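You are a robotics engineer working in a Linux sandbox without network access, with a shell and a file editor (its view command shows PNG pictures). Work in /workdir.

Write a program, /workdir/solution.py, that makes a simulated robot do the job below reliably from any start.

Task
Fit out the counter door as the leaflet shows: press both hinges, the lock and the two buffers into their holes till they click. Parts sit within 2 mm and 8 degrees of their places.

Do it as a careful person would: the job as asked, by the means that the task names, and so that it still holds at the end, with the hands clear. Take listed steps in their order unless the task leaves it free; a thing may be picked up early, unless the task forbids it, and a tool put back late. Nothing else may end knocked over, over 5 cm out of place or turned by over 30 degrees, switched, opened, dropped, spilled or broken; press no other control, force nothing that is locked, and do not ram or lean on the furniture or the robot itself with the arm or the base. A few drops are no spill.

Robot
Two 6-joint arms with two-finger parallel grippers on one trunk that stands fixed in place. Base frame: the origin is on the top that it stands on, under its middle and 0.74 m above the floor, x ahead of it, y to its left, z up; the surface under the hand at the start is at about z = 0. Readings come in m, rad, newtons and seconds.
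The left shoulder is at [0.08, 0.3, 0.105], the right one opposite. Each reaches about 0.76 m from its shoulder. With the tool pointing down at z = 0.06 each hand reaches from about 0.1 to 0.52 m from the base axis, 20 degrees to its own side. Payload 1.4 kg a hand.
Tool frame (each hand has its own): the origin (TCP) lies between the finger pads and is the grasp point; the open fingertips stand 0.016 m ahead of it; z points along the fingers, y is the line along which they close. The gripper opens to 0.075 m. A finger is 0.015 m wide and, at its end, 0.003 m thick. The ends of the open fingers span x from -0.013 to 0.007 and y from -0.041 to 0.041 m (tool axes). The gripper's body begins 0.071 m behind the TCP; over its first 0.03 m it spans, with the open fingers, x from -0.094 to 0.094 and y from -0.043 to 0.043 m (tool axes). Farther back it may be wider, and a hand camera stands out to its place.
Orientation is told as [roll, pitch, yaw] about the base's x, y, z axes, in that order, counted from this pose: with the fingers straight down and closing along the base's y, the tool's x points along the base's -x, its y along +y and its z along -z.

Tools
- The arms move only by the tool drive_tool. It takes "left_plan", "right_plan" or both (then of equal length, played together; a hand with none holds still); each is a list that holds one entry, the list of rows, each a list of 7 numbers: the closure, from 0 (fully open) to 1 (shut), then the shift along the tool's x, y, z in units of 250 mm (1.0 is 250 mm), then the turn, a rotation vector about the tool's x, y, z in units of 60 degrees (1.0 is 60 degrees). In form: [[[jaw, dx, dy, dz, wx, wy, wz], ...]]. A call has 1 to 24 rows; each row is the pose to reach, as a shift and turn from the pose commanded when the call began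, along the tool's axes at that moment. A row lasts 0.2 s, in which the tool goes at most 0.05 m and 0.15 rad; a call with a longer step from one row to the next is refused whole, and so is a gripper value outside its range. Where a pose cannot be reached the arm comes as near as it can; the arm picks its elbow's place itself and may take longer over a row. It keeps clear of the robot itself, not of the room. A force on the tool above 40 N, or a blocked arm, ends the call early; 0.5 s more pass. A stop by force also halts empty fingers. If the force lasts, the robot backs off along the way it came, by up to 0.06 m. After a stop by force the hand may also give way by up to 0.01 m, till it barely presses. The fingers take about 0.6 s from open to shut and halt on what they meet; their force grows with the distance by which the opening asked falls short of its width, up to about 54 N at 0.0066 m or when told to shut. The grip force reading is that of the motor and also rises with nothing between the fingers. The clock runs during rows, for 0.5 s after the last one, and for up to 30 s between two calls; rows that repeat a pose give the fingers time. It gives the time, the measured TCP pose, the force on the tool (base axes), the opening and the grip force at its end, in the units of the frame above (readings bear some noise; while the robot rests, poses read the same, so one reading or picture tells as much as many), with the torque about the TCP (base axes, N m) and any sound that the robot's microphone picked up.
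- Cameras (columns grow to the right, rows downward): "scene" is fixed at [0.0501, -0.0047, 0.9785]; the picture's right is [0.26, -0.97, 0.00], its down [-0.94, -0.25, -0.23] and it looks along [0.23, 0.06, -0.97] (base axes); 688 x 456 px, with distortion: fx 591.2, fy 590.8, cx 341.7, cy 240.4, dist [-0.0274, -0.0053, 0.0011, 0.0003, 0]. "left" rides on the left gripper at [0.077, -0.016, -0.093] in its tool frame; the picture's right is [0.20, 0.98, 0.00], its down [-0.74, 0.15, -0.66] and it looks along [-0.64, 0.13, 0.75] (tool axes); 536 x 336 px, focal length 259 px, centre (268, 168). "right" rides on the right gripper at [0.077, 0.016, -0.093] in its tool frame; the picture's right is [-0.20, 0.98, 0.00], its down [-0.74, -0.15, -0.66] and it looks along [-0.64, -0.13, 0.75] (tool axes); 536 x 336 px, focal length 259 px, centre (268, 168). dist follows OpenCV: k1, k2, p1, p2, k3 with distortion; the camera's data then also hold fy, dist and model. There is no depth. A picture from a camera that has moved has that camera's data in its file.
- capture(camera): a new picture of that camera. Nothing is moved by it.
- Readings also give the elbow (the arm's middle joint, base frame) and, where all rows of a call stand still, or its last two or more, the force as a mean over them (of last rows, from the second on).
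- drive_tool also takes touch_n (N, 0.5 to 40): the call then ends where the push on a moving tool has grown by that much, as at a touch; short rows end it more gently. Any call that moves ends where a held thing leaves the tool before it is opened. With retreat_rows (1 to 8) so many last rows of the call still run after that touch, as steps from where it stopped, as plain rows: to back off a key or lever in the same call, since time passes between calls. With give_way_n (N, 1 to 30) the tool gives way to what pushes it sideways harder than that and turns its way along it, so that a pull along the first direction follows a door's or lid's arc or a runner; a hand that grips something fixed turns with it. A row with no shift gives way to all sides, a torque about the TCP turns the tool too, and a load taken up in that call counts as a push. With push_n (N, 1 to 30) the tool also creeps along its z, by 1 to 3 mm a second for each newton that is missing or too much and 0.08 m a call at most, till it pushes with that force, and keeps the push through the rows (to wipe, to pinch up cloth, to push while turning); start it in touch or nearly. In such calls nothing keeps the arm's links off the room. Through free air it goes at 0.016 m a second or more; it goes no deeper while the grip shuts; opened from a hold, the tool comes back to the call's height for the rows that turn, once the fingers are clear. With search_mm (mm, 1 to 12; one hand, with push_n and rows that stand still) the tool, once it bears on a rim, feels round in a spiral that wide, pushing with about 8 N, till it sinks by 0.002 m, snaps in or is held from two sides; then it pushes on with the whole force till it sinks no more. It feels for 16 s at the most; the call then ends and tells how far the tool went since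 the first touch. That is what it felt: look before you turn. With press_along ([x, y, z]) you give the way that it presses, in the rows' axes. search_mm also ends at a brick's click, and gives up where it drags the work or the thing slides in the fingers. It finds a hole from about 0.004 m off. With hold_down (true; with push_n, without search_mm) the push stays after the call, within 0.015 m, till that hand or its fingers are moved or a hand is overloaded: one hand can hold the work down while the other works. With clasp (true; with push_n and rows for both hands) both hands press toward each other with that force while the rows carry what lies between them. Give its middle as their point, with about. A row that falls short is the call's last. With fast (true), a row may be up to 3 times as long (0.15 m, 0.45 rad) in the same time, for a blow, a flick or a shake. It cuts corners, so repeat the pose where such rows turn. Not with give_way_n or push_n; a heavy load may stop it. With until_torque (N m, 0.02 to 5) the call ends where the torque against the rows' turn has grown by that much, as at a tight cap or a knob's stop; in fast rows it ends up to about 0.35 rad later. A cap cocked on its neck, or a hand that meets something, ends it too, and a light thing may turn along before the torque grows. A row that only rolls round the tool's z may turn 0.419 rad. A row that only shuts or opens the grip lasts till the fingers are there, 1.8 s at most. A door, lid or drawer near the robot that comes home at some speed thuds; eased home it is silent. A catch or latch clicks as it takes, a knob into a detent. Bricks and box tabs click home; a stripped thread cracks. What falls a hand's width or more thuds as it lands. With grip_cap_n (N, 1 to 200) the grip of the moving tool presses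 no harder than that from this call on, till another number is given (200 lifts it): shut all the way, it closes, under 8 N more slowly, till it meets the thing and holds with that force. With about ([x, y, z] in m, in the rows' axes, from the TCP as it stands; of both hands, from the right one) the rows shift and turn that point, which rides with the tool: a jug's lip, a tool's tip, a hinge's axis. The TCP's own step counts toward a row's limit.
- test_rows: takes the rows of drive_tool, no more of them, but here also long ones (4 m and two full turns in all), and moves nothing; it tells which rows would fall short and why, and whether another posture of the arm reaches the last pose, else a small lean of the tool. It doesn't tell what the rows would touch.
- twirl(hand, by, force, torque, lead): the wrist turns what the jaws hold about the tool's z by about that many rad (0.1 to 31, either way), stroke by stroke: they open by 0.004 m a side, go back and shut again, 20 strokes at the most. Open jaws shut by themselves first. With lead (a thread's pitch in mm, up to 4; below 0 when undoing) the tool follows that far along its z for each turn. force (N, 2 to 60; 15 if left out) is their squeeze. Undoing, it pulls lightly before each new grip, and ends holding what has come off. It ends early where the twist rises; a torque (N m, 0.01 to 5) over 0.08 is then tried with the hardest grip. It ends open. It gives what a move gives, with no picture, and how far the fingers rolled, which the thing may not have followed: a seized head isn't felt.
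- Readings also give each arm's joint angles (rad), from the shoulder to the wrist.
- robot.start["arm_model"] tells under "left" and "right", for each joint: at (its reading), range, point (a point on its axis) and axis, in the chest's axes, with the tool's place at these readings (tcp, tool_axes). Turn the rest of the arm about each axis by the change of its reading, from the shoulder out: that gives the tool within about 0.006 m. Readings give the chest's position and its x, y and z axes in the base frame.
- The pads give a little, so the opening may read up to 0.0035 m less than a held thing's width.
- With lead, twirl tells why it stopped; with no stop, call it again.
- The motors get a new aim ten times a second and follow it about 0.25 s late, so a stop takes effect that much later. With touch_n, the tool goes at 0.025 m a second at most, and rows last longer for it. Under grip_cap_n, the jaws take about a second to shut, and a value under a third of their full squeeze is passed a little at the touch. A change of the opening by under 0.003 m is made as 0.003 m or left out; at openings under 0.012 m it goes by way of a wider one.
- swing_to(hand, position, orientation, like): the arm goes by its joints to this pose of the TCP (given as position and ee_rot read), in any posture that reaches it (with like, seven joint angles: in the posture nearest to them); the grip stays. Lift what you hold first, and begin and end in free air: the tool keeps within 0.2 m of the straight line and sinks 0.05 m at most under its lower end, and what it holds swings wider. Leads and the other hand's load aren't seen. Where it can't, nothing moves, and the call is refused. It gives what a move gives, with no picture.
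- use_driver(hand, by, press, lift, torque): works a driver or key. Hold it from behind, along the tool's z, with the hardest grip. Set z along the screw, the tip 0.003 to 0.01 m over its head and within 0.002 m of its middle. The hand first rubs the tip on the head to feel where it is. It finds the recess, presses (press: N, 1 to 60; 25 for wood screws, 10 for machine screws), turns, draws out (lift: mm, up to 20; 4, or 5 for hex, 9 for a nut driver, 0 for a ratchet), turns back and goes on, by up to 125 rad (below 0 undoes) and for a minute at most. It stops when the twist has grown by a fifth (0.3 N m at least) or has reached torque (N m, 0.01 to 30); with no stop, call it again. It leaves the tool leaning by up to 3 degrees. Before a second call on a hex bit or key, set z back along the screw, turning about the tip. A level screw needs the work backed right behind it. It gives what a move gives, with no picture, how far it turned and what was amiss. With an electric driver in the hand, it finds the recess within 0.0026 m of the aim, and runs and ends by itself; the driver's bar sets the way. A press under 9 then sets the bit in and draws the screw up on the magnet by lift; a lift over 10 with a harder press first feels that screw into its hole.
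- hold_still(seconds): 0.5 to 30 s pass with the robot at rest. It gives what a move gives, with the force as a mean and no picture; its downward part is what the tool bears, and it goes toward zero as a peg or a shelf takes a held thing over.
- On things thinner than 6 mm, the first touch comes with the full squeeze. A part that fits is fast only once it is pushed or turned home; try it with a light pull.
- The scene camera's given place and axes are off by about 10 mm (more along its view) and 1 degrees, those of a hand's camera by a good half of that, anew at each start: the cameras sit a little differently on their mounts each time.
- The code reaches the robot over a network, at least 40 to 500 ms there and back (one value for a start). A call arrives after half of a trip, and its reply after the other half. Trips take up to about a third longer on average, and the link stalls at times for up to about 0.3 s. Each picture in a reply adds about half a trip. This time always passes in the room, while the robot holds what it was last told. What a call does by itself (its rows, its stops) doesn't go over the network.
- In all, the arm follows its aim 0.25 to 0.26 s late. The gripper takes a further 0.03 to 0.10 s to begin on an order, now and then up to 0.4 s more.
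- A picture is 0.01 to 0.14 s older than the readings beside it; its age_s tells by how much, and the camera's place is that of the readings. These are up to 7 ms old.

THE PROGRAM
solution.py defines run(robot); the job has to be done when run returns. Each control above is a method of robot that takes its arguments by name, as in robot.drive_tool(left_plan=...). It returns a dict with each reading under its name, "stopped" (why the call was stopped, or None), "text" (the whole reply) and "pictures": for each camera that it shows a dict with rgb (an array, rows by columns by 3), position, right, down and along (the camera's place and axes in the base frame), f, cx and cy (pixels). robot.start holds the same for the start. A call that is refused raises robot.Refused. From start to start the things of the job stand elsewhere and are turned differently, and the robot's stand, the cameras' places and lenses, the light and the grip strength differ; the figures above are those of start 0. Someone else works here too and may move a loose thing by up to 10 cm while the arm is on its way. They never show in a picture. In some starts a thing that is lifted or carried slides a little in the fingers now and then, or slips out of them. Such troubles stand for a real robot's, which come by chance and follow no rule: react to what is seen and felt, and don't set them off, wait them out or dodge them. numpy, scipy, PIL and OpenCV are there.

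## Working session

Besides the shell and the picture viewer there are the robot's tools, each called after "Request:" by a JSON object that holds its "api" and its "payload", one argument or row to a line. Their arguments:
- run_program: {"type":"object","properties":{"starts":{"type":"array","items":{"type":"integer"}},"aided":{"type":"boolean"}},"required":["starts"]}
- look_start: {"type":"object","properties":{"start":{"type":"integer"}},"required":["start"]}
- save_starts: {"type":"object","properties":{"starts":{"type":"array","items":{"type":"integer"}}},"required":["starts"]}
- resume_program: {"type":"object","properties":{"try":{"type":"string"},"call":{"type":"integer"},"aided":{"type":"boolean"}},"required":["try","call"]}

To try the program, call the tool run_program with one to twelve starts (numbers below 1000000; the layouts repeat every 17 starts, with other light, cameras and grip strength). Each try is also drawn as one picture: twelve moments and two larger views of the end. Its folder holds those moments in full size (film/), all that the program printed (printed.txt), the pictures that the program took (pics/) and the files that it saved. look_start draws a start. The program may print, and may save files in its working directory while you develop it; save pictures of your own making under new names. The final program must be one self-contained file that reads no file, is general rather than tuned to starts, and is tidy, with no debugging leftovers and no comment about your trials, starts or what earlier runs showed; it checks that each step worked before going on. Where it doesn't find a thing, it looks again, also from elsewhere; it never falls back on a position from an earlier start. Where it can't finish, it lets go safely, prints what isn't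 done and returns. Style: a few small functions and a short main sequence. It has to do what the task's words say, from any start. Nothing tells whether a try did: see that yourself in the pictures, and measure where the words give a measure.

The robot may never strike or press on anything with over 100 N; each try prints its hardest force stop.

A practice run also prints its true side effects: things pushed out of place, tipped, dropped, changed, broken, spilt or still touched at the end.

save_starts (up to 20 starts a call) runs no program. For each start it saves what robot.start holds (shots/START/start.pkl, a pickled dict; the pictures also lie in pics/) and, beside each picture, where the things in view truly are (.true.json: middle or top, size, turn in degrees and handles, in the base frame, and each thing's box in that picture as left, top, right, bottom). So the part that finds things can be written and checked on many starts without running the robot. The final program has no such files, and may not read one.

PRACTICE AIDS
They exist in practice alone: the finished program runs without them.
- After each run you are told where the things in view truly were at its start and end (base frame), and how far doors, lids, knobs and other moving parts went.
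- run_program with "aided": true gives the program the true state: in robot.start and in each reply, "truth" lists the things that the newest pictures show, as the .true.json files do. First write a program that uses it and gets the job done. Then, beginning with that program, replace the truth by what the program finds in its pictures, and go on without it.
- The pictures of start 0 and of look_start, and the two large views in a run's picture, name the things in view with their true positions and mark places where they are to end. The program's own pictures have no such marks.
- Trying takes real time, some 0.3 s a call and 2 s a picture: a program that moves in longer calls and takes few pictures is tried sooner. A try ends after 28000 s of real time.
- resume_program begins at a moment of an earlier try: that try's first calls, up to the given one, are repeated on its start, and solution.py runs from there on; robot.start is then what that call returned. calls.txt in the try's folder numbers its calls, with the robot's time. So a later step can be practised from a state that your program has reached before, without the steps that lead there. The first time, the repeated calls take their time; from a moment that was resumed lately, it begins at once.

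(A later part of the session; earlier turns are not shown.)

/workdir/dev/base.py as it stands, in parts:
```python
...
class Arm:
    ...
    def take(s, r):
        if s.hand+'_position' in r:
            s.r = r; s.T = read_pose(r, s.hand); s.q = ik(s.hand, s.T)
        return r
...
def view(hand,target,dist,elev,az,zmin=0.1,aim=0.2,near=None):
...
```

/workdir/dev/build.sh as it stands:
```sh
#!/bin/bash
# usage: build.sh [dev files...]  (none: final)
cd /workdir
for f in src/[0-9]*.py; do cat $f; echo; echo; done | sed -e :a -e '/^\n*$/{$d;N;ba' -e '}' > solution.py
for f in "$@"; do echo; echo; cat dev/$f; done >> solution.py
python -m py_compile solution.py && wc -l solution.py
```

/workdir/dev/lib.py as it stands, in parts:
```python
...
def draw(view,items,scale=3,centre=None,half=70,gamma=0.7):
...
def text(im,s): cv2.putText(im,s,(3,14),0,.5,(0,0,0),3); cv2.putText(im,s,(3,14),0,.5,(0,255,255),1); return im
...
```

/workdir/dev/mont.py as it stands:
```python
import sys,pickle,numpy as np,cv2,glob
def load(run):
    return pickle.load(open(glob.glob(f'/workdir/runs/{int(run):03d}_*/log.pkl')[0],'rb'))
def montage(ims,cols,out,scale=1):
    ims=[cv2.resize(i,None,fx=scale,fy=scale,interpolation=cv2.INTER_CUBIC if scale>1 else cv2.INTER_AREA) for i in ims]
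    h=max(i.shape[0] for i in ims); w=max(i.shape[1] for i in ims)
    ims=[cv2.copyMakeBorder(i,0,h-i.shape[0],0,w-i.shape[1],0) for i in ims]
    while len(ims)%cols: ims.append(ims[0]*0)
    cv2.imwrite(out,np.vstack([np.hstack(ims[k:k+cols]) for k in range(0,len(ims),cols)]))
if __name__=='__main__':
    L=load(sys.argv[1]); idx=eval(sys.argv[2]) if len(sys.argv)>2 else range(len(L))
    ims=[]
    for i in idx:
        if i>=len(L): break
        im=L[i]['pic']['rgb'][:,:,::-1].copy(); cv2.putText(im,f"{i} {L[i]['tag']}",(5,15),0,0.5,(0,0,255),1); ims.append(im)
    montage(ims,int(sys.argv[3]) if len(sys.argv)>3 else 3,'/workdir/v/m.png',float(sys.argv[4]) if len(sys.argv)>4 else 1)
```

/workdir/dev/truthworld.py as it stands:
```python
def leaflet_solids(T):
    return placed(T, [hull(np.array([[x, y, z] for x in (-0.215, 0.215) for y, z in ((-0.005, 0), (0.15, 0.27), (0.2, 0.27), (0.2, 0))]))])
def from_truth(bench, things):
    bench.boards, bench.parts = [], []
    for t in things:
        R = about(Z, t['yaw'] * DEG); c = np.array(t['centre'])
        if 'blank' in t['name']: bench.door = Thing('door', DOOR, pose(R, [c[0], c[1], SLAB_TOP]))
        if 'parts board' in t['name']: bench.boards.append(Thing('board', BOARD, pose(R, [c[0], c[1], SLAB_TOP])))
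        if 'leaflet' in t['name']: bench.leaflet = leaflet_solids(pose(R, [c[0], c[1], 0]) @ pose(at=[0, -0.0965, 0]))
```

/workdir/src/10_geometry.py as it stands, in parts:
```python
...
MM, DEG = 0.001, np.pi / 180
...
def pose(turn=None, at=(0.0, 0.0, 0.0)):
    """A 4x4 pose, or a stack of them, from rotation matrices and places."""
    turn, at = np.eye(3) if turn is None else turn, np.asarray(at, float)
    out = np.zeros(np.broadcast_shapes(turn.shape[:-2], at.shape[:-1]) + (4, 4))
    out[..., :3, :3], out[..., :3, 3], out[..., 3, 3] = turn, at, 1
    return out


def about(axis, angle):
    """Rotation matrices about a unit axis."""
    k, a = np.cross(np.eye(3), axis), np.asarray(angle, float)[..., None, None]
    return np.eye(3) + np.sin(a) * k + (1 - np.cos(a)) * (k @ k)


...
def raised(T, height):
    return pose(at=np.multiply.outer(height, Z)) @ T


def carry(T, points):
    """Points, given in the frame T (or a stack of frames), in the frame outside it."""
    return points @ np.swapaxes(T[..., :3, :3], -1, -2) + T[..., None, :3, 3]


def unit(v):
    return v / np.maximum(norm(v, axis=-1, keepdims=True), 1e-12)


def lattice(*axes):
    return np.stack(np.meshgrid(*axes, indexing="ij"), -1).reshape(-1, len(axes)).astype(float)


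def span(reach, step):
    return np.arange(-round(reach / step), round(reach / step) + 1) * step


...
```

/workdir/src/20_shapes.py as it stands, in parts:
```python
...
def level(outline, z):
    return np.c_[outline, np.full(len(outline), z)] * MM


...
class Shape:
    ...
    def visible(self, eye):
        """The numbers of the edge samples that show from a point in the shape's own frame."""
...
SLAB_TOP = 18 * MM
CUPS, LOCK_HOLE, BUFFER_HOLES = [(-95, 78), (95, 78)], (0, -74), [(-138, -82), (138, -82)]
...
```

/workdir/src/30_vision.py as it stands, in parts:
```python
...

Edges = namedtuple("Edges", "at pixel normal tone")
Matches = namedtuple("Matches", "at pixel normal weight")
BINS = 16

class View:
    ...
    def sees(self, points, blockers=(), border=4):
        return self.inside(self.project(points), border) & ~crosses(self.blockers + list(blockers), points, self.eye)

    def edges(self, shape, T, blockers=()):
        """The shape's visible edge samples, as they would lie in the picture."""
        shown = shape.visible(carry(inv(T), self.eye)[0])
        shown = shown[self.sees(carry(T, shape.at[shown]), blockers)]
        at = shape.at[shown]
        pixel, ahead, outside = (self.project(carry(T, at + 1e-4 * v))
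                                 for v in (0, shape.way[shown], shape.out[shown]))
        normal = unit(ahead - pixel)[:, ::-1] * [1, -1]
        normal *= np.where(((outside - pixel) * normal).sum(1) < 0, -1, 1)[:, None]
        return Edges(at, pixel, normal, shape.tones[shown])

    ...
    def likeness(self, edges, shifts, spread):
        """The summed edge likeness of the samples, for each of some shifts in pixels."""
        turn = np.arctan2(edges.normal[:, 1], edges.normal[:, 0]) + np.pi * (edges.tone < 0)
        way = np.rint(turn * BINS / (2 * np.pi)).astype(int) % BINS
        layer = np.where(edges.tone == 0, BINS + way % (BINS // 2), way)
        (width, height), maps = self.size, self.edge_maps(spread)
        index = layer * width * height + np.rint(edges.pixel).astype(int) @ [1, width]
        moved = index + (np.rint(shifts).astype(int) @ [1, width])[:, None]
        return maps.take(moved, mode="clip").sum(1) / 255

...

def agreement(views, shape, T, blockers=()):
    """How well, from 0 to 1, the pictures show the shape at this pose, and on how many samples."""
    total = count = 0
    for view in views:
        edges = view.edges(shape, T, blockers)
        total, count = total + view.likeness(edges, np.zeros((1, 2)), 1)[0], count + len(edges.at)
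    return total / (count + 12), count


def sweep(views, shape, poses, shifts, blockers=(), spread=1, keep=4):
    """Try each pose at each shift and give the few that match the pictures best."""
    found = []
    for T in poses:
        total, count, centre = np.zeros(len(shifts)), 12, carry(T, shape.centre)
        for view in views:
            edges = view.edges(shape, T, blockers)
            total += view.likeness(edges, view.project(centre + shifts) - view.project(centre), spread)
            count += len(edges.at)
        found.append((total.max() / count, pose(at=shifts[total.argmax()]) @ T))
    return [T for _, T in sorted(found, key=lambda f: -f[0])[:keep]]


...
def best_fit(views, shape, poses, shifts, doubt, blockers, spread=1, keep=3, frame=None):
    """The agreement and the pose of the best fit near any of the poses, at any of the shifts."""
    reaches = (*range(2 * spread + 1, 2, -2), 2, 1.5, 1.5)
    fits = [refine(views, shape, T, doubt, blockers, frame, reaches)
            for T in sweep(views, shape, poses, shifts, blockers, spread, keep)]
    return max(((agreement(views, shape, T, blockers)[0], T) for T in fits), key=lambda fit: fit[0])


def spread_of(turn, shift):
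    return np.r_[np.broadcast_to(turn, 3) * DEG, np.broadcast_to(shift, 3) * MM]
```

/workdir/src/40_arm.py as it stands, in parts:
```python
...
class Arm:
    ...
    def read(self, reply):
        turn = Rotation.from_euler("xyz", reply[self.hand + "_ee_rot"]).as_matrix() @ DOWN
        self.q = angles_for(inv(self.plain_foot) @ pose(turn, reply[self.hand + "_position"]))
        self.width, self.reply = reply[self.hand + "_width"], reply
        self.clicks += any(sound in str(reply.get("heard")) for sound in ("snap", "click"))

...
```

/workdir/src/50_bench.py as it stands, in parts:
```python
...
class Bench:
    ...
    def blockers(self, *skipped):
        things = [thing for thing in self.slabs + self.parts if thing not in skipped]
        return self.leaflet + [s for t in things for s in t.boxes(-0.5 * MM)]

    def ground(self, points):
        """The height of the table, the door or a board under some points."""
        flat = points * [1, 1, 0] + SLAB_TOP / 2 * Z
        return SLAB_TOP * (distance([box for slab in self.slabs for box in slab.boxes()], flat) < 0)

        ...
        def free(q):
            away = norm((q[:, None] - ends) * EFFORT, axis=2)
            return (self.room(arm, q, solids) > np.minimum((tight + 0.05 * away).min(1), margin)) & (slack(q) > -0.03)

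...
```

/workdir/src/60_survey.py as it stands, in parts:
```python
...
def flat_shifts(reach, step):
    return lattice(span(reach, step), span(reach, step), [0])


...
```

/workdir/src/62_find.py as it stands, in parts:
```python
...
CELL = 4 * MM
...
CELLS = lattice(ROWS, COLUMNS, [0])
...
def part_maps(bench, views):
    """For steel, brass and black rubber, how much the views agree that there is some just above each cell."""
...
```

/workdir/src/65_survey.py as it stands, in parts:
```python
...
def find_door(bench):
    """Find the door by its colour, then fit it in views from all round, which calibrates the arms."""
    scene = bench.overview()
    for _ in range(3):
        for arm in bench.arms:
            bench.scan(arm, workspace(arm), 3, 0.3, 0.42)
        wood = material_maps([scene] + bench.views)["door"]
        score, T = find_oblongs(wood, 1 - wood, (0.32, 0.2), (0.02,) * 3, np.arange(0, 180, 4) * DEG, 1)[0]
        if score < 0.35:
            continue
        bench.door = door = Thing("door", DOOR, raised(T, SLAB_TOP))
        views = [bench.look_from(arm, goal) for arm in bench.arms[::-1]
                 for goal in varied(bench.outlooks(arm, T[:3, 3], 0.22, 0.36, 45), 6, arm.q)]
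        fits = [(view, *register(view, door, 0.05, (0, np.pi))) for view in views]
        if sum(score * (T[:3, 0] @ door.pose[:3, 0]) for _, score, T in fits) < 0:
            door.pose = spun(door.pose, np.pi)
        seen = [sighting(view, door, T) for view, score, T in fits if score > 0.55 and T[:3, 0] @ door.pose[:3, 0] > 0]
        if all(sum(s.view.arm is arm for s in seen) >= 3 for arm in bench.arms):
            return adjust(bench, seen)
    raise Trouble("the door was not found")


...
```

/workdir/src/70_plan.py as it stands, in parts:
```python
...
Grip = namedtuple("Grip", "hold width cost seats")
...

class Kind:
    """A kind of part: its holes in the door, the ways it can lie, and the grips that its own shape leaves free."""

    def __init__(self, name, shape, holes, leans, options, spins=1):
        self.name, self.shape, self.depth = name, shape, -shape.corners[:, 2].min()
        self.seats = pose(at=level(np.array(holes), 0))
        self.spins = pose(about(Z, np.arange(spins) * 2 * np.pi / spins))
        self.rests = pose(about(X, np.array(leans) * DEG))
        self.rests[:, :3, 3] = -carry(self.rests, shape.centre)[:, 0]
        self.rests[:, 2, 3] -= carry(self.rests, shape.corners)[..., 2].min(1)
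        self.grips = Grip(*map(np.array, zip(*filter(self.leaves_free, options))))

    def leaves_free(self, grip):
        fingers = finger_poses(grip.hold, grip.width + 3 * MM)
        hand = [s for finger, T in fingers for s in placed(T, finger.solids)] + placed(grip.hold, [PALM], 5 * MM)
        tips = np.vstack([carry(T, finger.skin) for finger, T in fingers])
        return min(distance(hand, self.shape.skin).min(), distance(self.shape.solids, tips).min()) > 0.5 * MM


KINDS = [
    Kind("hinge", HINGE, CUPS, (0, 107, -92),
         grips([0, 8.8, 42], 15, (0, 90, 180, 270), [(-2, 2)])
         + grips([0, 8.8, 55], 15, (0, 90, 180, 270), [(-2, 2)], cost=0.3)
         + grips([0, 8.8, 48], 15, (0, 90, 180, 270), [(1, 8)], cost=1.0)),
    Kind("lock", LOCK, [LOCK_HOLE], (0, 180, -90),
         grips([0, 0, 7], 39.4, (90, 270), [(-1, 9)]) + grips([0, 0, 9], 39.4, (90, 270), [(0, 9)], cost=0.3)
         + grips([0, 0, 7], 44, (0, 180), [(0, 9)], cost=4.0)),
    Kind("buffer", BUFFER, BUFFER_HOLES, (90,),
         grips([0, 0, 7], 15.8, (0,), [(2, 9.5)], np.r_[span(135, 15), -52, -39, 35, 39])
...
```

View /workdir/v/m.png

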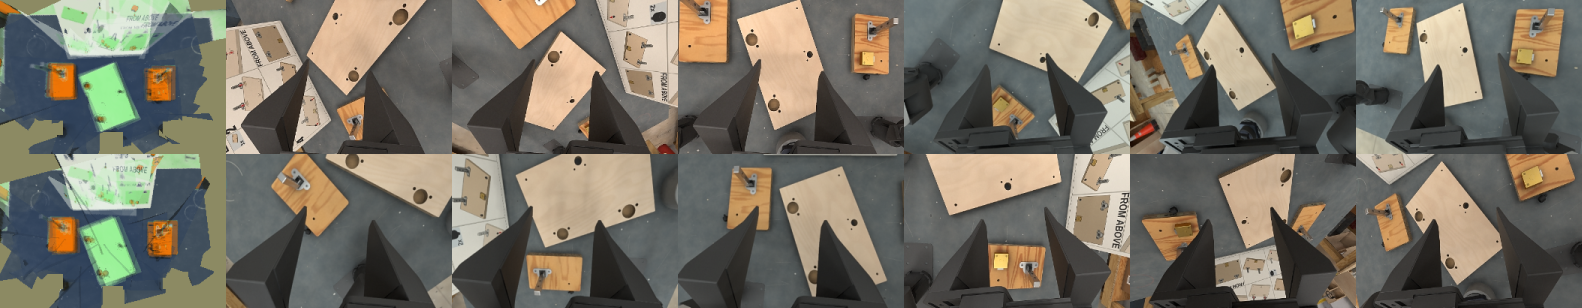

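```bash
cd /workdir; sed -i 's/bench.outlooks(arm, T\[:3, 3\], 0.22, 0.36, 45)/bench.outlooks(arm, door.pose[:3, 3], 0.22, 0.36, 45)/' src/65_survey.py; dev/build.sh e10.py wrap.py
```

```text
1236 solution.py
```

Request:
{"api": "run_program", "payload": {
  "starts": [18,19],
  "aided": true
}}

```text
start 18: the program ran to its end; ended at 186 s after 71 calls; force stops 0; side effects: none; picture: runs/016_start18/film.png
truly, at the start (base frame, m): counter door blank middle [0.286, 0.165, 0.009], turned 155.0 degrees; concealed hinge middle [0.555, 0.239, 0.046], turned -44.0 degrees; concealed hinge middle [0.18, -0.117, 0.046], turned 135.0 degrees; brass cupboard lock middle [0.108, 0.011, 0.015], turned 76.0 degrees; door buffer middle [0.55, 0.351, 0.008], turned -66.0 degrees; door buffer middle [0.179, -0.204, 0.008], turned 101.0 degrees; hinge parts board middle [0.527, 0.266, 0.009], turned -134.0 degrees; counter door leaflet middle [0.573, -0.032, 0.133], turned -137.0 degrees; lock parts board middle [0.152, -0.088, 0.009], turned -135.0 degrees
truly, at the end (base frame, m): counter door blank middle [0.286, 0.165, 0.009], turned 155.0 degrees; concealed hinge middle [0.555, 0.239, 0.046], turned -44.0 degrees; concealed hinge middle [0.18, -0.117, 0.046], turned 135.0 degrees; brass cupboard lock middle [0.108, 0.011, 0.015], turned 76.0 degrees; door buffer middle [0.55, 0.351, 0.008], turned -66.0 degrees; door buffer middle [0.179, -0.204, 0.008], turned 101.0 degrees; lock parts board middle [0.152, -0.088, 0.009], turned -135.0 degrees; counter door leaflet middle [0.573, -0.032, 0.133], turned -137.0 degrees
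door 1 -1 -0.0 boards ['1 -3 -0.3 0.87', '-1 -1 0.3 0.79'] 1 26
cpu 28 s, sim 186 s, calls 71, pictures 27

start 19: the program ran to its end; ended at 190 s after 70 calls; force stops 0; side effects: none; picture: runs/016_start19/film.png
truly, at the start (base frame, m): counter door blank middle [0.28, 0.018, 0.009], turned -92.0 degrees; concealed hinge middle [0.388, 0.267, 0.046], turned -1.0 degrees; concealed hinge middle [0.328, -0.237, 0.046], turned 176.0 degrees; brass cupboard lock middle [0.321, -0.306, 0.016], turned 166.0 degrees; door buffer middle [0.295, 0.385, 0.008], turned 16.0 degrees; door buffer middle [0.393, -0.19, 0.008], turned 110.0 degrees; hinge parts board middle [0.348, 0.268, 0.009], turned -91.0 degrees; lock parts board middle [0.288, -0.234, 0.009], turned -94.0 degrees; counter door leaflet middle [0.569, -0.045, 0.133], turned -91.0 degrees
truly, at the end (base frame, m): counter door blank middle [0.28, 0.018, 0.009], turned -92.0 degrees; concealed hinge middle [0.388, 0.267, 0.046], turned -1.0 degrees; concealed hinge middle [0.328, -0.237, 0.046], turned 176.0 degrees; brass cupboard lock middle [0.321, -0.306, 0.016], turned 166.0 degrees; door buffer middle [0.295, 0.385, 0.008], turned 16.0 degrees; door buffer middle [0.393, -0.19, 0.008], turned 110.0 degrees; lock parts board middle [0.288, -0.234, 0.009], turned -94.0 degrees; counter door leaflet middle [0.569, -0.045, 0.133], turned -91.0 degrees
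door 6 -6 1.1 boards ['8 -6 0.9 0.84', '3 -7 1.2 0.82'] 1 26
cpu 29 s, sim 190 s, calls 70, pictures 27
```

```bash
cd /workdir; python - <<'E'
p='/workdir/src/70_plan.py'; s=open(p).read()
a=s.index('class Kind'); b=s.index('    def leaves_free')
s=s[:a]+'''def lying(shape, tilts):
    """Poses of a shape tilted about x and y, with its middle over the origin and its lowest point on z = 0."""
    T = pose(Rotation.from_euler("xy", tilts, degrees=True).as_matrix())
    T[:, :3, 3] = -carry(T, shape.centre)[:, 0]
    return raised(T, -carry(T, shape.corners)[..., 2].min(1))


class Kind:
    """A kind of part: its holes in the door, the ways it can be put down or lean, and the grips that it leaves free."""

    def __init__(self, name, shape, holes, rests, leans, options, spins=1):
        self.name, self.shape, self.depth = name, shape, -shape.corners[:, 2].min()
        self.size = np.ptp(shape.corners, axis=0).max()
        self.seats = pose(at=level(np.array(holes), 0))
        self.spins = pose(about(Z, np.arange(spins) * 2 * np.pi / spins))
        self.rests, self.postures = lying(shape, rests), lying(shape, rests + leans)
        self.grips = Grip(*map(np.array, zip(*filter(self.leaves_free, options))))

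'''+s[b:]
s=s.replace('CUPS, (0, 107, -92),','CUPS, [(0, 0), (107, 0), (-92, 0)], [(x, 0) for x in (76, 91, 122, -76, -107)],')
s=s.replace('[LOCK_HOLE], (0, 180, -90),','[LOCK_HOLE], [(0, 0), (180, 0), (-90, 0)],\n         [(x, 0) for x in (25, -25, 57, -57, 90)] + [(0, y) for y in (25, -25, 57, -57, 90, -90)],')
s=s.replace('BUFFER_HOLES, (90,),','BUFFER_HOLES, [(90, 0)], [(x, 0) for x in (40, 65, 115, 140, 180)],')
open(p,'w').write(s)
E
cat > src/75_parts.py <<'E'
# ---------------------------------------------------------------- finding the parts

def recognise(bench, kind, views, near, blockers):
    """The agreement and the pose of the best fit of a kind of part near a point, however it lies there."""
    reach = 0.008 + 0.3 * kind.size
    grounds = np.unique(bench.ground(near + flat_shifts(reach + 0.01, 5 * MM)))
    postures = [raised(kind.postures, ground) for ground in grounds]
    postures += [raised(lying(kind.shape, [(0, 0)]), SLAB_TOP - kind.depth)] * (SLAB_TOP in grounds)
    yaws = pose(about(Z, np.arange(0, 2 * np.pi, 0.009 / kind.size)), near * [1, 1, 0])
    poses = (yaws[:, None] @ np.concatenate(postures)).reshape(-1, 4, 4)
    return best_fit(views, kind.shape, poses, flat_shifts(reach, reach / 10), spread_of(8, [4, 4, 1.5]), blockers, 2, 10)
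E
cd dev; cat > t22.py <<'E'
from lib import *
ims=[]; rng=np.random.default_rng(0)
ki=int(sys.argv[1]); kind=KINDS[ki]; key=('conce','brass','buffer')[ki]
for st in (0, 1, 2, 3, 4, 7, 8, 9, 11, 12, 15, 21):
    b=pickle.load(open(f'/tmp/b10_{st}.pkl','rb')); tr=b.truth; b.parts=[]
    M=part_maps(b,b.views[:22])[ki].astype('f4'); s=kind.size/CELL
    E=(cv2.GaussianBlur(M,(0,0),s*0.2)-cv2.GaussianBlur(M,(0,0),s*0.8)).ravel()
    for t in tr:
        if key not in t['name']: continue
        c=np.array(t['centre']); cell=(E*(norm(CELLS[:,:2]-c[:2],axis=1)<0.015+kind.size/2)).argmax(); near=CELLS[cell]+[0,0,b.ground(CELLS[cell][None])[0]+0.01]
        V=sorted([v for v in b.views[:22 if ki==0 else 99] if v.sees(near[None],b.blockers(),20)[0]],key=lambda v:norm(v.eye-near))[:3]
        t0=time.time(); sc,T=recognise(b,kind,V,near,b.blockers()); cc=carry(T,kind.shape.centre)[0]
        print(st,'E %.2f'%E[cell],(near-c)[:2]/MM,'score %.2f'%sc,(cc-c)/MM,'tilt %.0f/%.0f yaw %.0f/%.0f'%(np.arccos(T[2,2])/DEG,t['tilt'],np.arctan2(T[1,0],T[0,0])/DEG,t['yaw']),[round(norm(v.eye-c),2) for v in V],'%.1fs'%(time.time()-t0))
        h=(45,45,25)[ki]
        ims+=[text(draw(v,[(kind.shape,T,b.blockers())],180/h/2,cc,h),'%d %.2f'%(st,sc)) for v in V[:2]]
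montage(ims,8,'../v/m.png')
E
python t22.py 0
```

```text
0 E 0.32 [ -2. -10.] score 0.75 [ 1.29 -3.36  0.31] tilt 1/1 yaw 2/2 [np.float64(0.23), np.float64(0.24), np.float64(0.26)] 3.4s
0 E 0.31 [-4.  7.] score 0.78 [-2.76 -2.01  0.24] tilt 0/1 yaw 180/-180 [np.float64(0.25), np.float64(0.26), np.float64(0.29)] 3.1s
1 E 0.30 [-7. -3.] score 0.74 [-0.46  1.43  0.05] tilt 1/1 yaw -45/-44 [np.float64(0.25), np.float64(0.28), np.float64(0.3)] 5.5s
1 E 0.33 [4. 5.] score 0.69 [ 1.74  1.38 -0.71] tilt 1/1 yaw 136/135 [np.float64(0.22), np.float64(0.25), np.float64(0.28)] 5.1s
2 E 0.29 [-16.  -3.] score 0.65 [-7.88  6.67  0.95] tilt 1/1 yaw -0/-1 [np.float64(0.24), np.float64(0.23), np.float64(0.25)] 3.2s
2 E 0.35 [-4. 13.] score 0.77 [-1.79  8.47  0.34] tilt 1/1 yaw 177/176 [np.float64(0.19), np.float64(0.25), np.float64(0.25)] 3.3s
3 E 0.32 [  7. -21.] score 0.78 [  9.57 -14.62  -1.49] tilt 0/1 yaw -1/2 [np.float64(0.25), np.float64(0.27), np.float64(0.29)] 3.3s
3 E 0.27 [-16.  -5.] score 0.68 [-12.52 -10.81  -0.43] tilt 0/1 yaw 178/-180 [np.float64(0.26), np.float64(0.26), np.float64(0.27)] 3.3s
4 E 0.34 [-3.  0.] score 0.75 [-0.44  4.39  0.46] tilt 0/1 yaw 6/6 [np.float64(0.22), np.float64(0.25), np.float64(0.27)] 3.2s
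4 E 0.33 [4. 9.] score 0.74 [ 3.15  4.84 -0.39] tilt 0/1 yaw 162/161 [np.float64(0.22), np.float64(0.25), np.float64(0.26)] 5.7s
7 E 0.32 [ 2. -3.] score 0.79 [3.   3.06 0.66] tilt 0/1 yaw -10/-11 [np.float64(0.24), np.float64(0.28), np.float64(0.28)] 3.5s
7 E 0.31 [ 8. 13.] score 0.66 [11.68  6.18  0.45] tilt 1/1 yaw -179/-180 [np.float64(0.24), np.float64(0.25), np.float64(0.25)] 5.8s
8 E 0.29 [-7. -8.] score 0.80 [ 0.98 -0.16 -0.15] tilt 1/1 yaw 4/4 [np.float64(0.27), np.float64(0.29), np.float64(0.3)] 3.3s
8 E 0.30 [-4.  9.] score 0.79 [ 1.48  0.81 -0.1 ] tilt 1/1 yaw 180/-180 [np.float64(0.24), np.float64(0.26), np.float64(0.25)] 3.4s
9 E 0.29 [ -9. -16.] score 0.78 [-5.47 -9.72  0.41] tilt 1/1 yaw 2/4 [np.float64(0.26), np.float64(0.28), np.float64(0.28)] 3.5s
9 E 0.25 [ 37. -13.] score 0.47 [-14.37   1.73 -36.16] tilt 108/1 yaw -87/-173 [np.float64(0.27), np.float64(0.27), np.float64(0.28)] 5.7s
11 E 0.24 [-20.  -2.] score 0.79 [-4.47 -0.66 -0.9 ] tilt 0/0 yaw -128/-128 [np.float64(0.26), np.float64(0.28), np.float64(0.27)] 5.9s
11 E 0.29 [-9.  8.] score 0.77 [-0.29  2.88  0.17] tilt 0/1 yaw -179/-180 [np.float64(0.25), np.float64(0.27), np.float64(0.28)] 3.3s
12 E 0.27 [7. 5.] score 0.67 [-4.15  4.43 -0.38] tilt 108/106 yaw -167/-168 [np.float64(0.3), np.float64(0.34), np.float64(0.36)] 5.8s
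12 E 0.25 [-2.  8.] score 0.69 [-2.56  4.02  0.01] tilt 91/91 yaw -162/-163 [np.float64(0.29), np.float64(0.3), np.float64(0.31)] 5.6s
15 E 0.28 [-7.  6.] score 0.75 [-7.94 12.95  0.54] tilt 0/1 yaw 32/30 [np.float64(0.27), np.float64(0.28), np.float64(0.28)] 5.6s
15 E 0.21 [18. 11.] score 0.65 [ 8.38 16.06  0.32] tilt 89/91 yaw -127/-127 [np.float64(0.31), np.float64(0.32), np.float64(0.51)] 5.4s
21 E 0.30 [-7. -4.] score 0.73 [-0.7   2.65  0.85] tilt 1/1 yaw 6/6 [np.float64(0.22), np.float64(0.26), np.float64(0.26)] 3.5s
21 E 0.34 [ 4. 13.] score 0.75 [3.   5.78 0.54] tilt 0/1 yaw 162/161 [np.float64(0.28), np.float64(0.28), np.float64(0.29)] 3.6s
```

View /workdir/v/m.png

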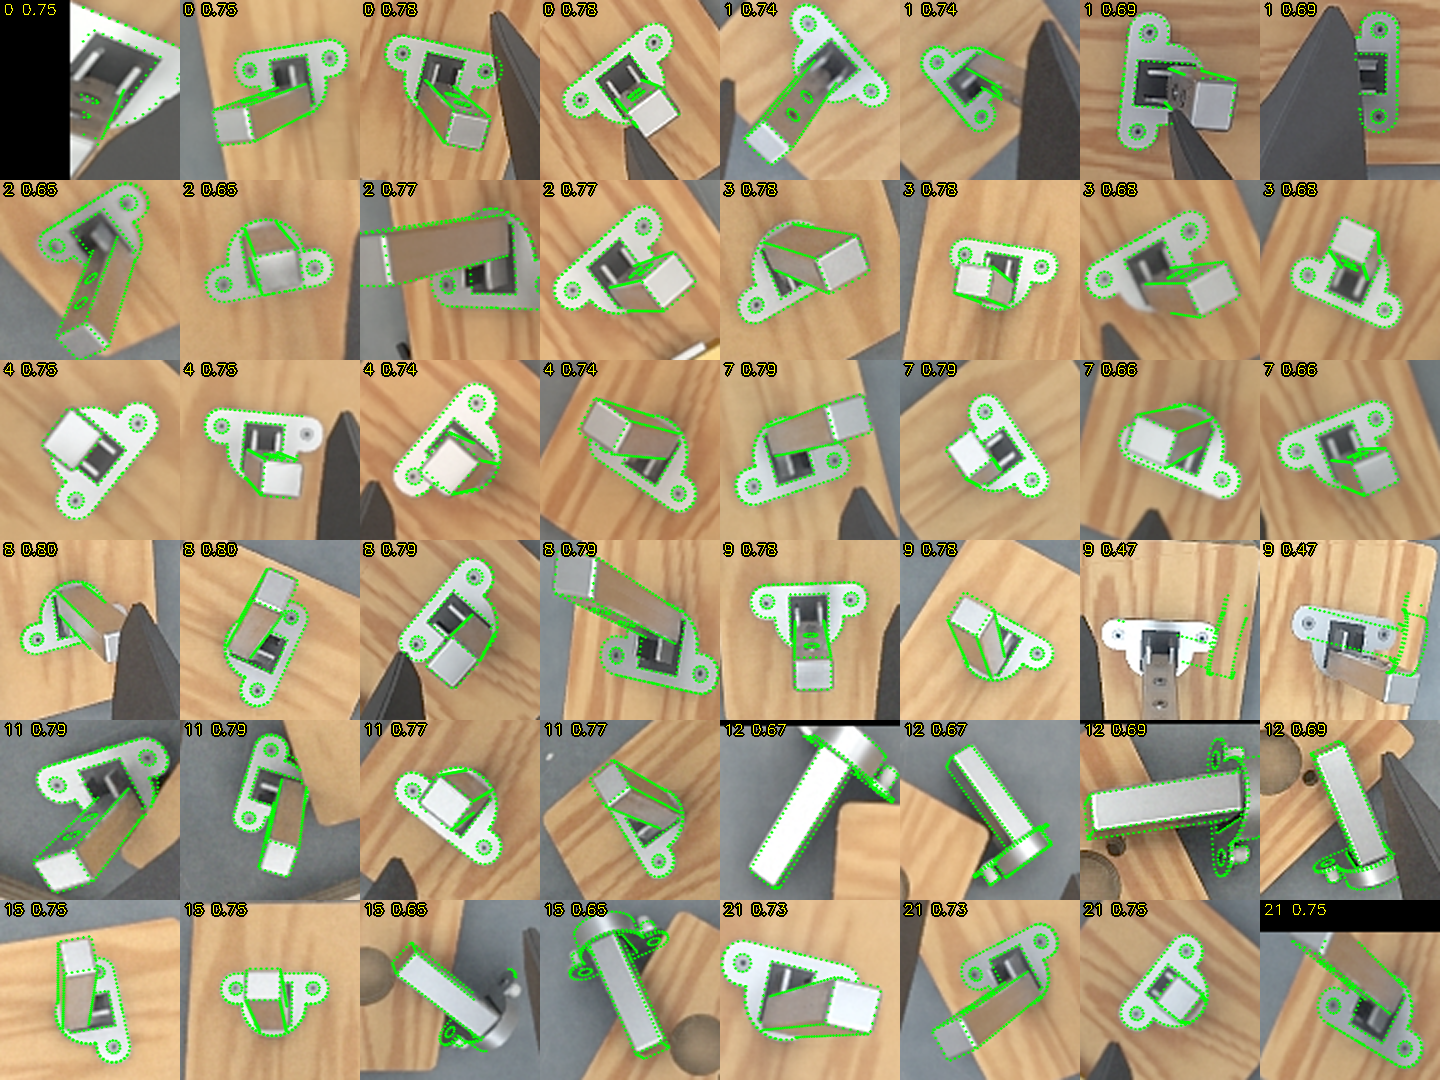

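```bash
cd /workdir/dev; sed -i 's/\[round(norm(v.eye-c),2) for v in V\]/np.array([norm(v.eye-c) for v in V])/' t22.py; python t22.py 1; cp ../v/m.png ../v/m2.png; python t22.py 2
```

```text
0 E 0.68 [-4.  0.] score 0.78 [-2.2  -1.71  0.38] tilt 1/0 yaw -0/0 [0.18 0.19 0.19] 3.1s
1 E 0.60 [-8.  5.] score 0.33 [-0.27  2.49 -1.17] tilt 2/4 yaw 77/76 [0.17 0.18 0.27] 4.2s
2 E 0.60 [ 3. -6.] score 0.78 [-1.24  7.45 -1.01] tilt 4/5 yaw 167/166 [0.18 0.19 0.29] 4.2s
3 E 0.64 [-12.  -4.] score 0.70 [-10.37  -8.45  -0.62] tilt 0/0 yaw -3/0 [0.18 0.19 0.26] 4.0s
4 E 0.66 [4. 8.] score 0.78 [ 2.34  5.11 -0.18] tilt 1/0 yaw -18/-19 [0.19 0.19 0.19] 4.1s
7 E 0.66 [12.  6.] score 0.63 [11.81  3.49 -0.77] tilt 3/0 yaw 0/0 [0.17 0.18 0.18] 2.6s
8 E 0.63 [0. 2.] score 0.78 [0.96 0.16 0.54] tilt 1/0 yaw -1/0 [0.18 0.19 0.23] 3.4s
9 E 0.60 [-20.  -5.] score 0.69 [-19.97  -5.43   0.82] tilt 1/0 yaw 4/7 [0.17 0.19 0.18] 5.1s
11 E 0.69 [-1.  5.] score 0.80 [-0.38  1.55  0.55] tilt 1/0 yaw 1/0 [0.18 0.19 0.19] 2.8s
12 E 0.66 [-2.  4.] score 0.75 [-2.59  2.71 -0.04] tilt 2/0 yaw -51/-51 [0.18 0.19 0.25] 4.5s
21 E 0.61 [0. 8.] score 0.71 [3.67 5.88 0.04] tilt 1/0 yaw -19/-19 [0.16 0.18 0.18] 2.7s
0 E 0.62 [ 2. -6.] score 0.68 [ 2.08 -3.08 -0.95] tilt 91/90 yaw -58/-149 [0.16 0.17 0.23] 0.7s
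0 E 0.63 [-3.  3.] score 0.70 [-2.43 -0.87  0.04] tilt 91/90 yaw -158/112 [0.18 0.19 0.19] 0.7s
1 E 0.63 [2. 1.] score 0.75 [-1.35  1.91  0.27] tilt 91/90 yaw 23/-66 [0.18 0.18 0.25] 0.7s
1 E 0.62 [1. 4.] score 0.54 [-0.55  9.24 -0.72] tilt 65/90 yaw 2/101 [0.18 0.18 0.22] 0.7s
2 E 0.59 [-5. 10.] score 0.70 [-2.12  8.87  0.2 ] tilt 89/90 yaw -158/110 [0.17 0.18 0.27] 1.0s
3 E 0.57 [11. -7.] score 0.65 [12.76 -7.82  0.28] tilt 178/180 yaw -51/12 [0.18 0.19 0.28] 1.2s
3 E 0.61 [-18. -11.] score 0.66 [-15.97 -13.5    1.86] tilt 175/90 yaw 155/-106 [0.17 0.18 0.29] 1.0s
4 E 0.67 [-5.  3.] score 0.77 [-1.67  4.63  2.15] tilt 105/90 yaw -105/164 [0.18 0.18 0.27] 0.8s
4 E 0.68 [4. 6.] score 0.77 [2.55 4.57 0.11] tilt 90/90 yaw 162/72 [0.17 0.19 0.2 ] 0.6s
7 E 0.65 [3. 2.] score 0.76 [1.51 2.13 0.6 ] tilt 91/90 yaw 89/1 [0.17 0.19 0.27] 0.5s
7 E 0.49 [14.  4.] score 0.75 [13.09  3.1   0.24] tilt 5/0 yaw 26/-90 [0.17 0.18 0.25] 0.6s
8 E 0.65 [-2.  4.] score 0.75 [1.4  1.03 1.  ] tilt 91/90 yaw -131/139 [0.18 0.18 0.27] 0.5s
8 E 0.64 [-1.  4.] score 0.73 [1.03 0.7  0.13] tilt 89/90 yaw -106/-108 [0.19 0.19 0.2 ] 0.7s
9 E 0.51 [-20.  -9.] score 0.80 [-22.21  -9.07   1.09] tilt 127/125 yaw -98/57 [0.19 0.17 0.28] 0.6s
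11 E 0.65 [-5.  3.] score 0.78 [-5.47  0.22  0.01] tilt 91/90 yaw 157/68 [0.18 0.19 0.26] 0.7s
11 E 0.62 [-4.  8.] score 0.66 [-1.61  6.74  2.27] tilt 178/90 yaw 129/125 [0.18 0.19 0.24] 0.8s
12 E 0.56 [-6.  4.] score 0.60 [-3.47  3.37  0.43] tilt 179/180 yaw -127/-19 [0.19 0.19 0.28] 0.8s
12 E 0.59 [-6.  2.] score 0.73 [-2.66  2.85  0.41] tilt 179/180 yaw -50/49 [0.19 0.2  0.25] 1.2s
15 E 0.69 [-6. 10.] score 0.52 [-8.19  8.6   2.51] tilt 113/90 yaw 130/34 [0.19 0.19 0.29] 0.5s
15 E 0.61 [ 9. 12.] score 0.67 [10.71 10.41 -0.16] tilt 69/90 yaw -49/-141 [0.18 0.19 0.26] 0.7s
21 E 0.66 [-5.  3.] score 0.78 [-2.6   3.96  0.92] tilt 92/90 yaw -104/164 [0.16 0.17 0.29] 0.5s
21 E 0.67 [4. 6.] score 0.81 [ 3.08  4.4  -1.34] tilt 91/90 yaw 162/72 [0.18 0.18 0.18] 0.5s
```

View /workdir/v/m2.png

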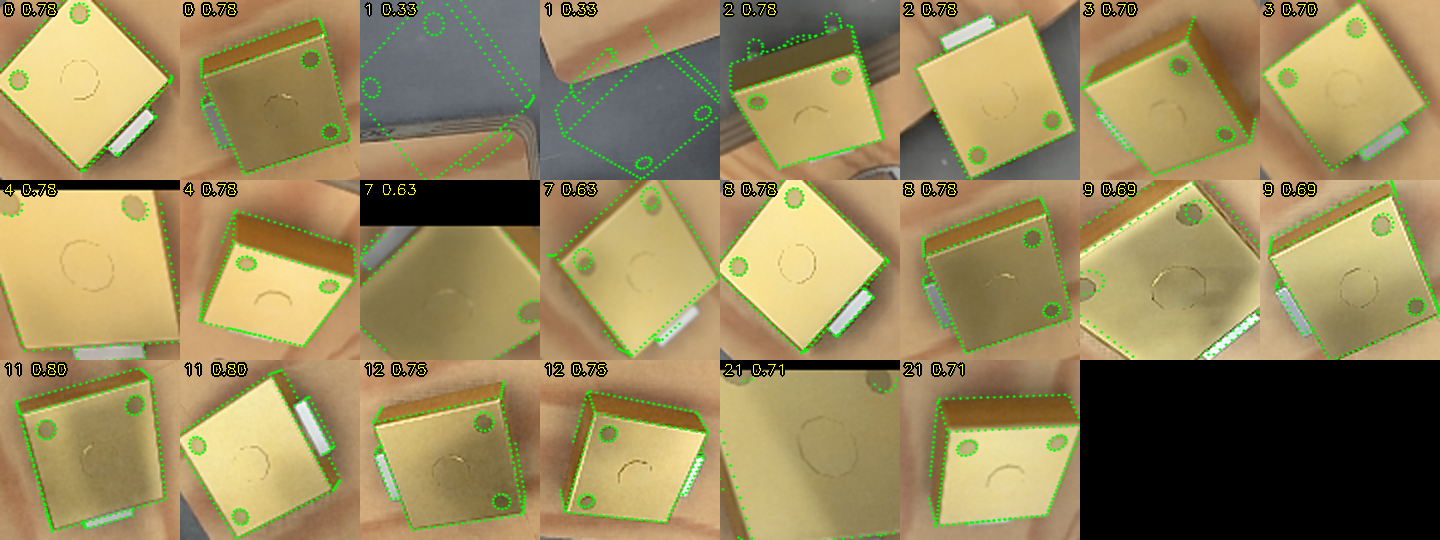

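View /workdir/v/m.png

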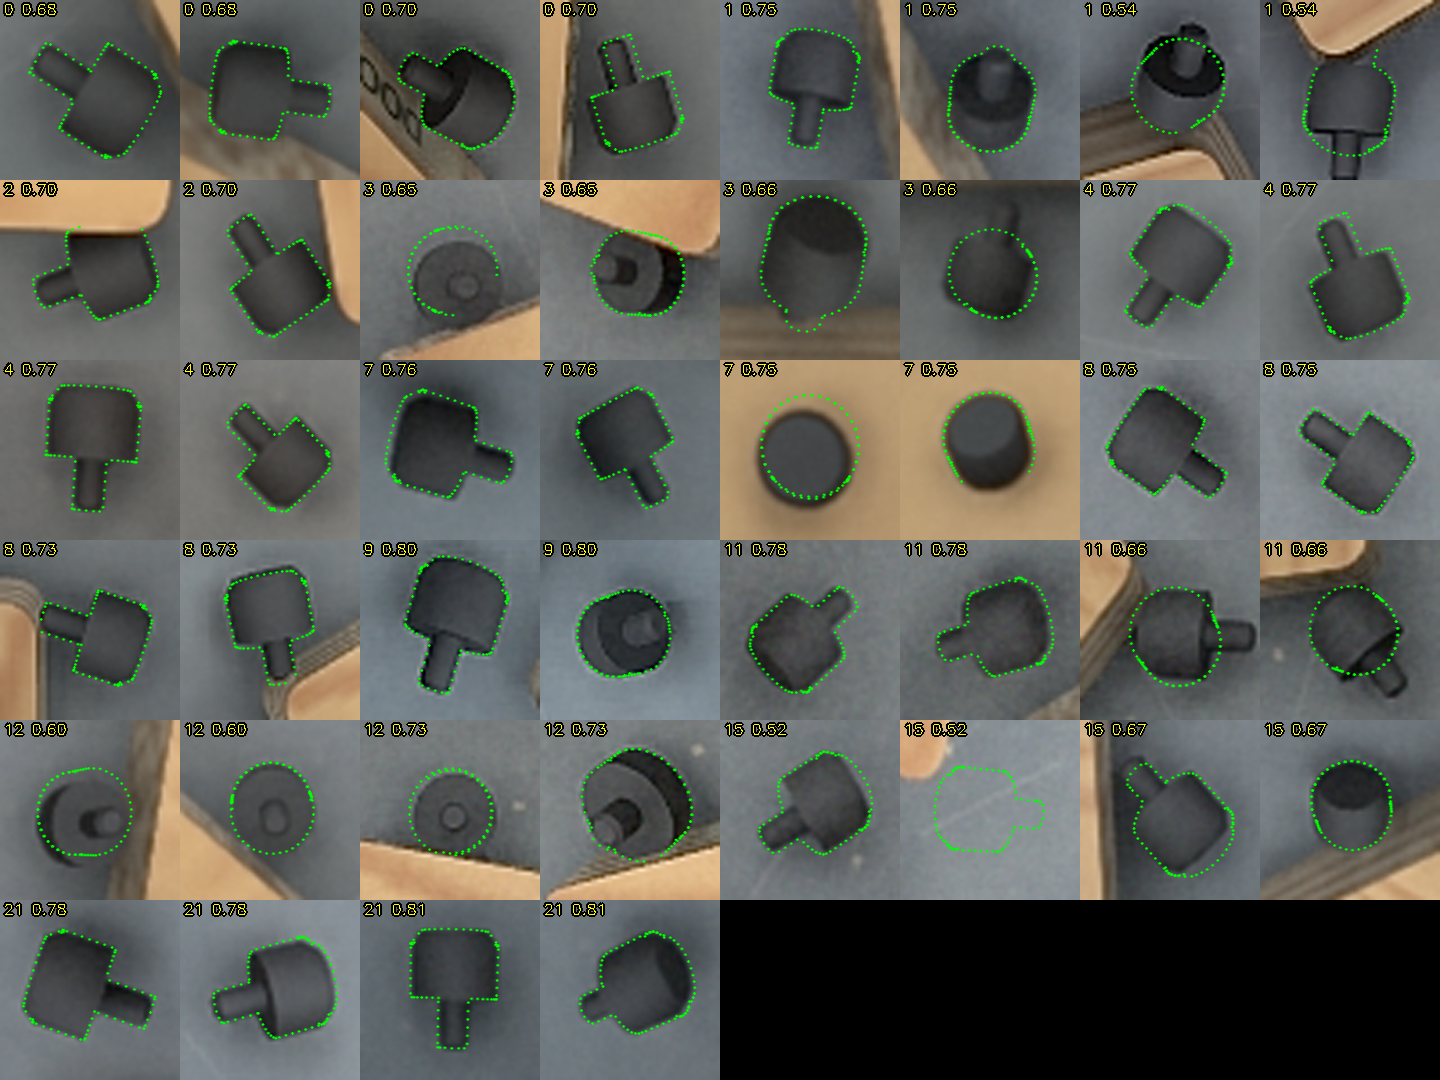

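```bash
cd /workdir; python - <<'E'
p='/workdir/src/30_vision.py'; s=open(p).read()
s=s.replace('Edges = namedtuple("Edges", "at pixel normal tone")','Edges = namedtuple("Edges", "at pixel normal tone length")')
s=s.replace('''        return Edges(at, pixel, normal, shape.tones[shown])''','''        length = norm(np.cross(shape.way[shown], unit(at - eye)), axis=1).astype("f4")
        return Edges(at, pixel, normal, shape.tones[shown], length)''')
s=s.replace('''        shown = shape.visible(carry(inv(T), self.eye)[0])
''','''        eye = carry(inv(T), self.eye)[0]
        shown = shape.visible(eye)
''')
s=s.replace('''        return maps.take(moved, mode="clip").sum(1) / 255''','''        return maps.take(moved, mode="clip") @ edges.length / 255''')
s=s.replace('''        total, count = total + view.likeness(edges, np.zeros((1, 2)), 1)[0], count + len(edges.at)
    return total / (count + 12), count''','''        total += view.likeness(edges, lattice(span(1, 1), span(1, 1)) * play, 1).max()
        count += edges.length.sum()
    return total / (count + 8), count''')
s=s.replace('def agreement(views, shape, T, blockers=()):','def agreement(views, shape, T, blockers=(), play=0):')
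s=s.replace('''        total, count, centre = np.zeros(len(shifts)), 12, carry(T, shape.centre)''','''        total, centre = np.zeros(len(shifts)), carry(T, shape.centre)''')
s=s.replace('''            count += len(edges.at)
        found.append((total.max() / count, pose''','''            total -= CHANCE * edges.length.sum()
        found.append((total.max(), pose''')
s=s.replace('BINS = 16','BINS, CHANCE = 16, 0.35')
s=s.replace('''    return max(((agreement(views, shape, T, blockers)[0], T) for T in fits), key=lambda fit: fit[0])


def spread_of''','''    scores, counts = np.array([agreement(views, shape, T, blockers, spread - 1) for T in fits]).T
    best = ((scores - CHANCE) * counts).argmax()
    return scores[best], fits[best]


def spread_of''')
open(p,'w').write(s)
p='/workdir/src/75_parts.py'; s=open(p).read()
s=s.replace('spread_of(8, [4, 4, 1.5])','spread_of([4, 4, 8], [4, 4, 1])')
open(p,'w').write(s)
E
cd dev; python t22.py 2
```

```text
0 E 0.62 [ 2. -6.] score 0.74 [ 2.12 -3.02 -0.85] tilt 90/90 yaw -59/-149 [0.16 0.17 0.23] 0.7s
0 E 0.63 [-3.  3.] score 0.80 [-2.42 -0.87  0.02] tilt 91/90 yaw -158/112 [0.18 0.19 0.19] 0.7s
1 E 0.63 [2. 1.] score 0.76 [-1.35  1.89  0.18] tilt 90/90 yaw 23/-66 [0.18 0.18 0.25] 0.7s
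1 E 0.62 [1. 4.] score 0.57 [-0.79  6.87  2.17] tilt 179/90 yaw -51/101 [0.18 0.18 0.22] 0.7s
2 E 0.59 [-5. 10.] score 0.77 [-2.07  8.87  0.11] tilt 90/90 yaw -158/110 [0.17 0.18 0.27] 0.7s
3 E 0.57 [11. -7.] score 0.71 [12.84 -7.81  0.2 ] tilt 179/180 yaw -179/12 [0.18 0.19 0.28] 0.7s
3 E 0.61 [-18. -11.] score 0.69 [-16.27 -13.25   1.77] tilt 179/90 yaw 154/-106 [0.17 0.18 0.29] 0.5s
4 E 0.67 [-5.  3.] score 0.80 [-1.67  4.73  2.42] tilt 114/90 yaw -105/164 [0.18 0.18 0.27] 0.5s
4 E 0.68 [4. 6.] score 0.84 [2.54 4.57 0.1 ] tilt 90/90 yaw 162/72 [0.17 0.19 0.2 ] 0.5s
7 E 0.65 [3. 2.] score 0.67 [4.1  2.2  1.96] tilt 179/90 yaw 103/1 [0.17 0.19 0.27] 0.5s
7 E 0.49 [14.  4.] score 0.88 [12.9   2.99  0.28] tilt 3/0 yaw 26/-90 [0.17 0.18 0.25] 0.6s
8 E 0.65 [-2.  4.] score 0.77 [1.55 1.66 2.68] tilt 114/90 yaw -125/139 [0.18 0.18 0.27] 0.5s
8 E 0.64 [-1.  4.] score 0.79 [1.04 0.69 0.12] tilt 89/90 yaw -106/-108 [0.19 0.19 0.2 ] 0.7s
9 E 0.51 [-20.  -9.] score 0.78 [-22.02  -9.42   0.19] tilt 117/125 yaw -100/57 [0.19 0.17 0.28] 0.5s
11 E 0.65 [-5.  3.] score 0.75 [-4.33  3.06  1.95] tilt 179/90 yaw 180/68 [0.18 0.19 0.26] 0.7s
11 E 0.62 [-4.  8.] score 0.70 [-1.63  6.76  2.23] tilt 179/90 yaw -128/125 [0.18 0.19 0.24] 0.7s
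12 E 0.56 [-6.  4.] score 0.68 [-3.42  3.38  0.21] tilt 179/180 yaw -103/-19 [0.19 0.19 0.28] 0.7s
12 E 0.59 [-6.  2.] score 0.77 [-2.78  2.82  0.24] tilt 180/180 yaw -50/49 [0.19 0.2  0.25] 0.7s
15 E 0.69 [-6. 10.] score 0.54 [-7.69  8.61  3.62] tilt 139/90 yaw 132/34 [0.19 0.19 0.29] 0.5s
15 E 0.61 [ 9. 12.] score 0.71 [10.74 10.43 -0.51] tilt 66/90 yaw -49/-141 [0.18 0.19 0.26] 0.7s
21 E 0.66 [-5.  3.] score 0.82 [-2.62  3.92  0.83] tilt 91/90 yaw -104/164 [0.16 0.17 0.29] 0.5s
21 E 0.67 [4. 6.] score 0.84 [ 3.1   4.42 -1.27] tilt 91/90 yaw 162/72 [0.18 0.18 0.18] 0.5s
```

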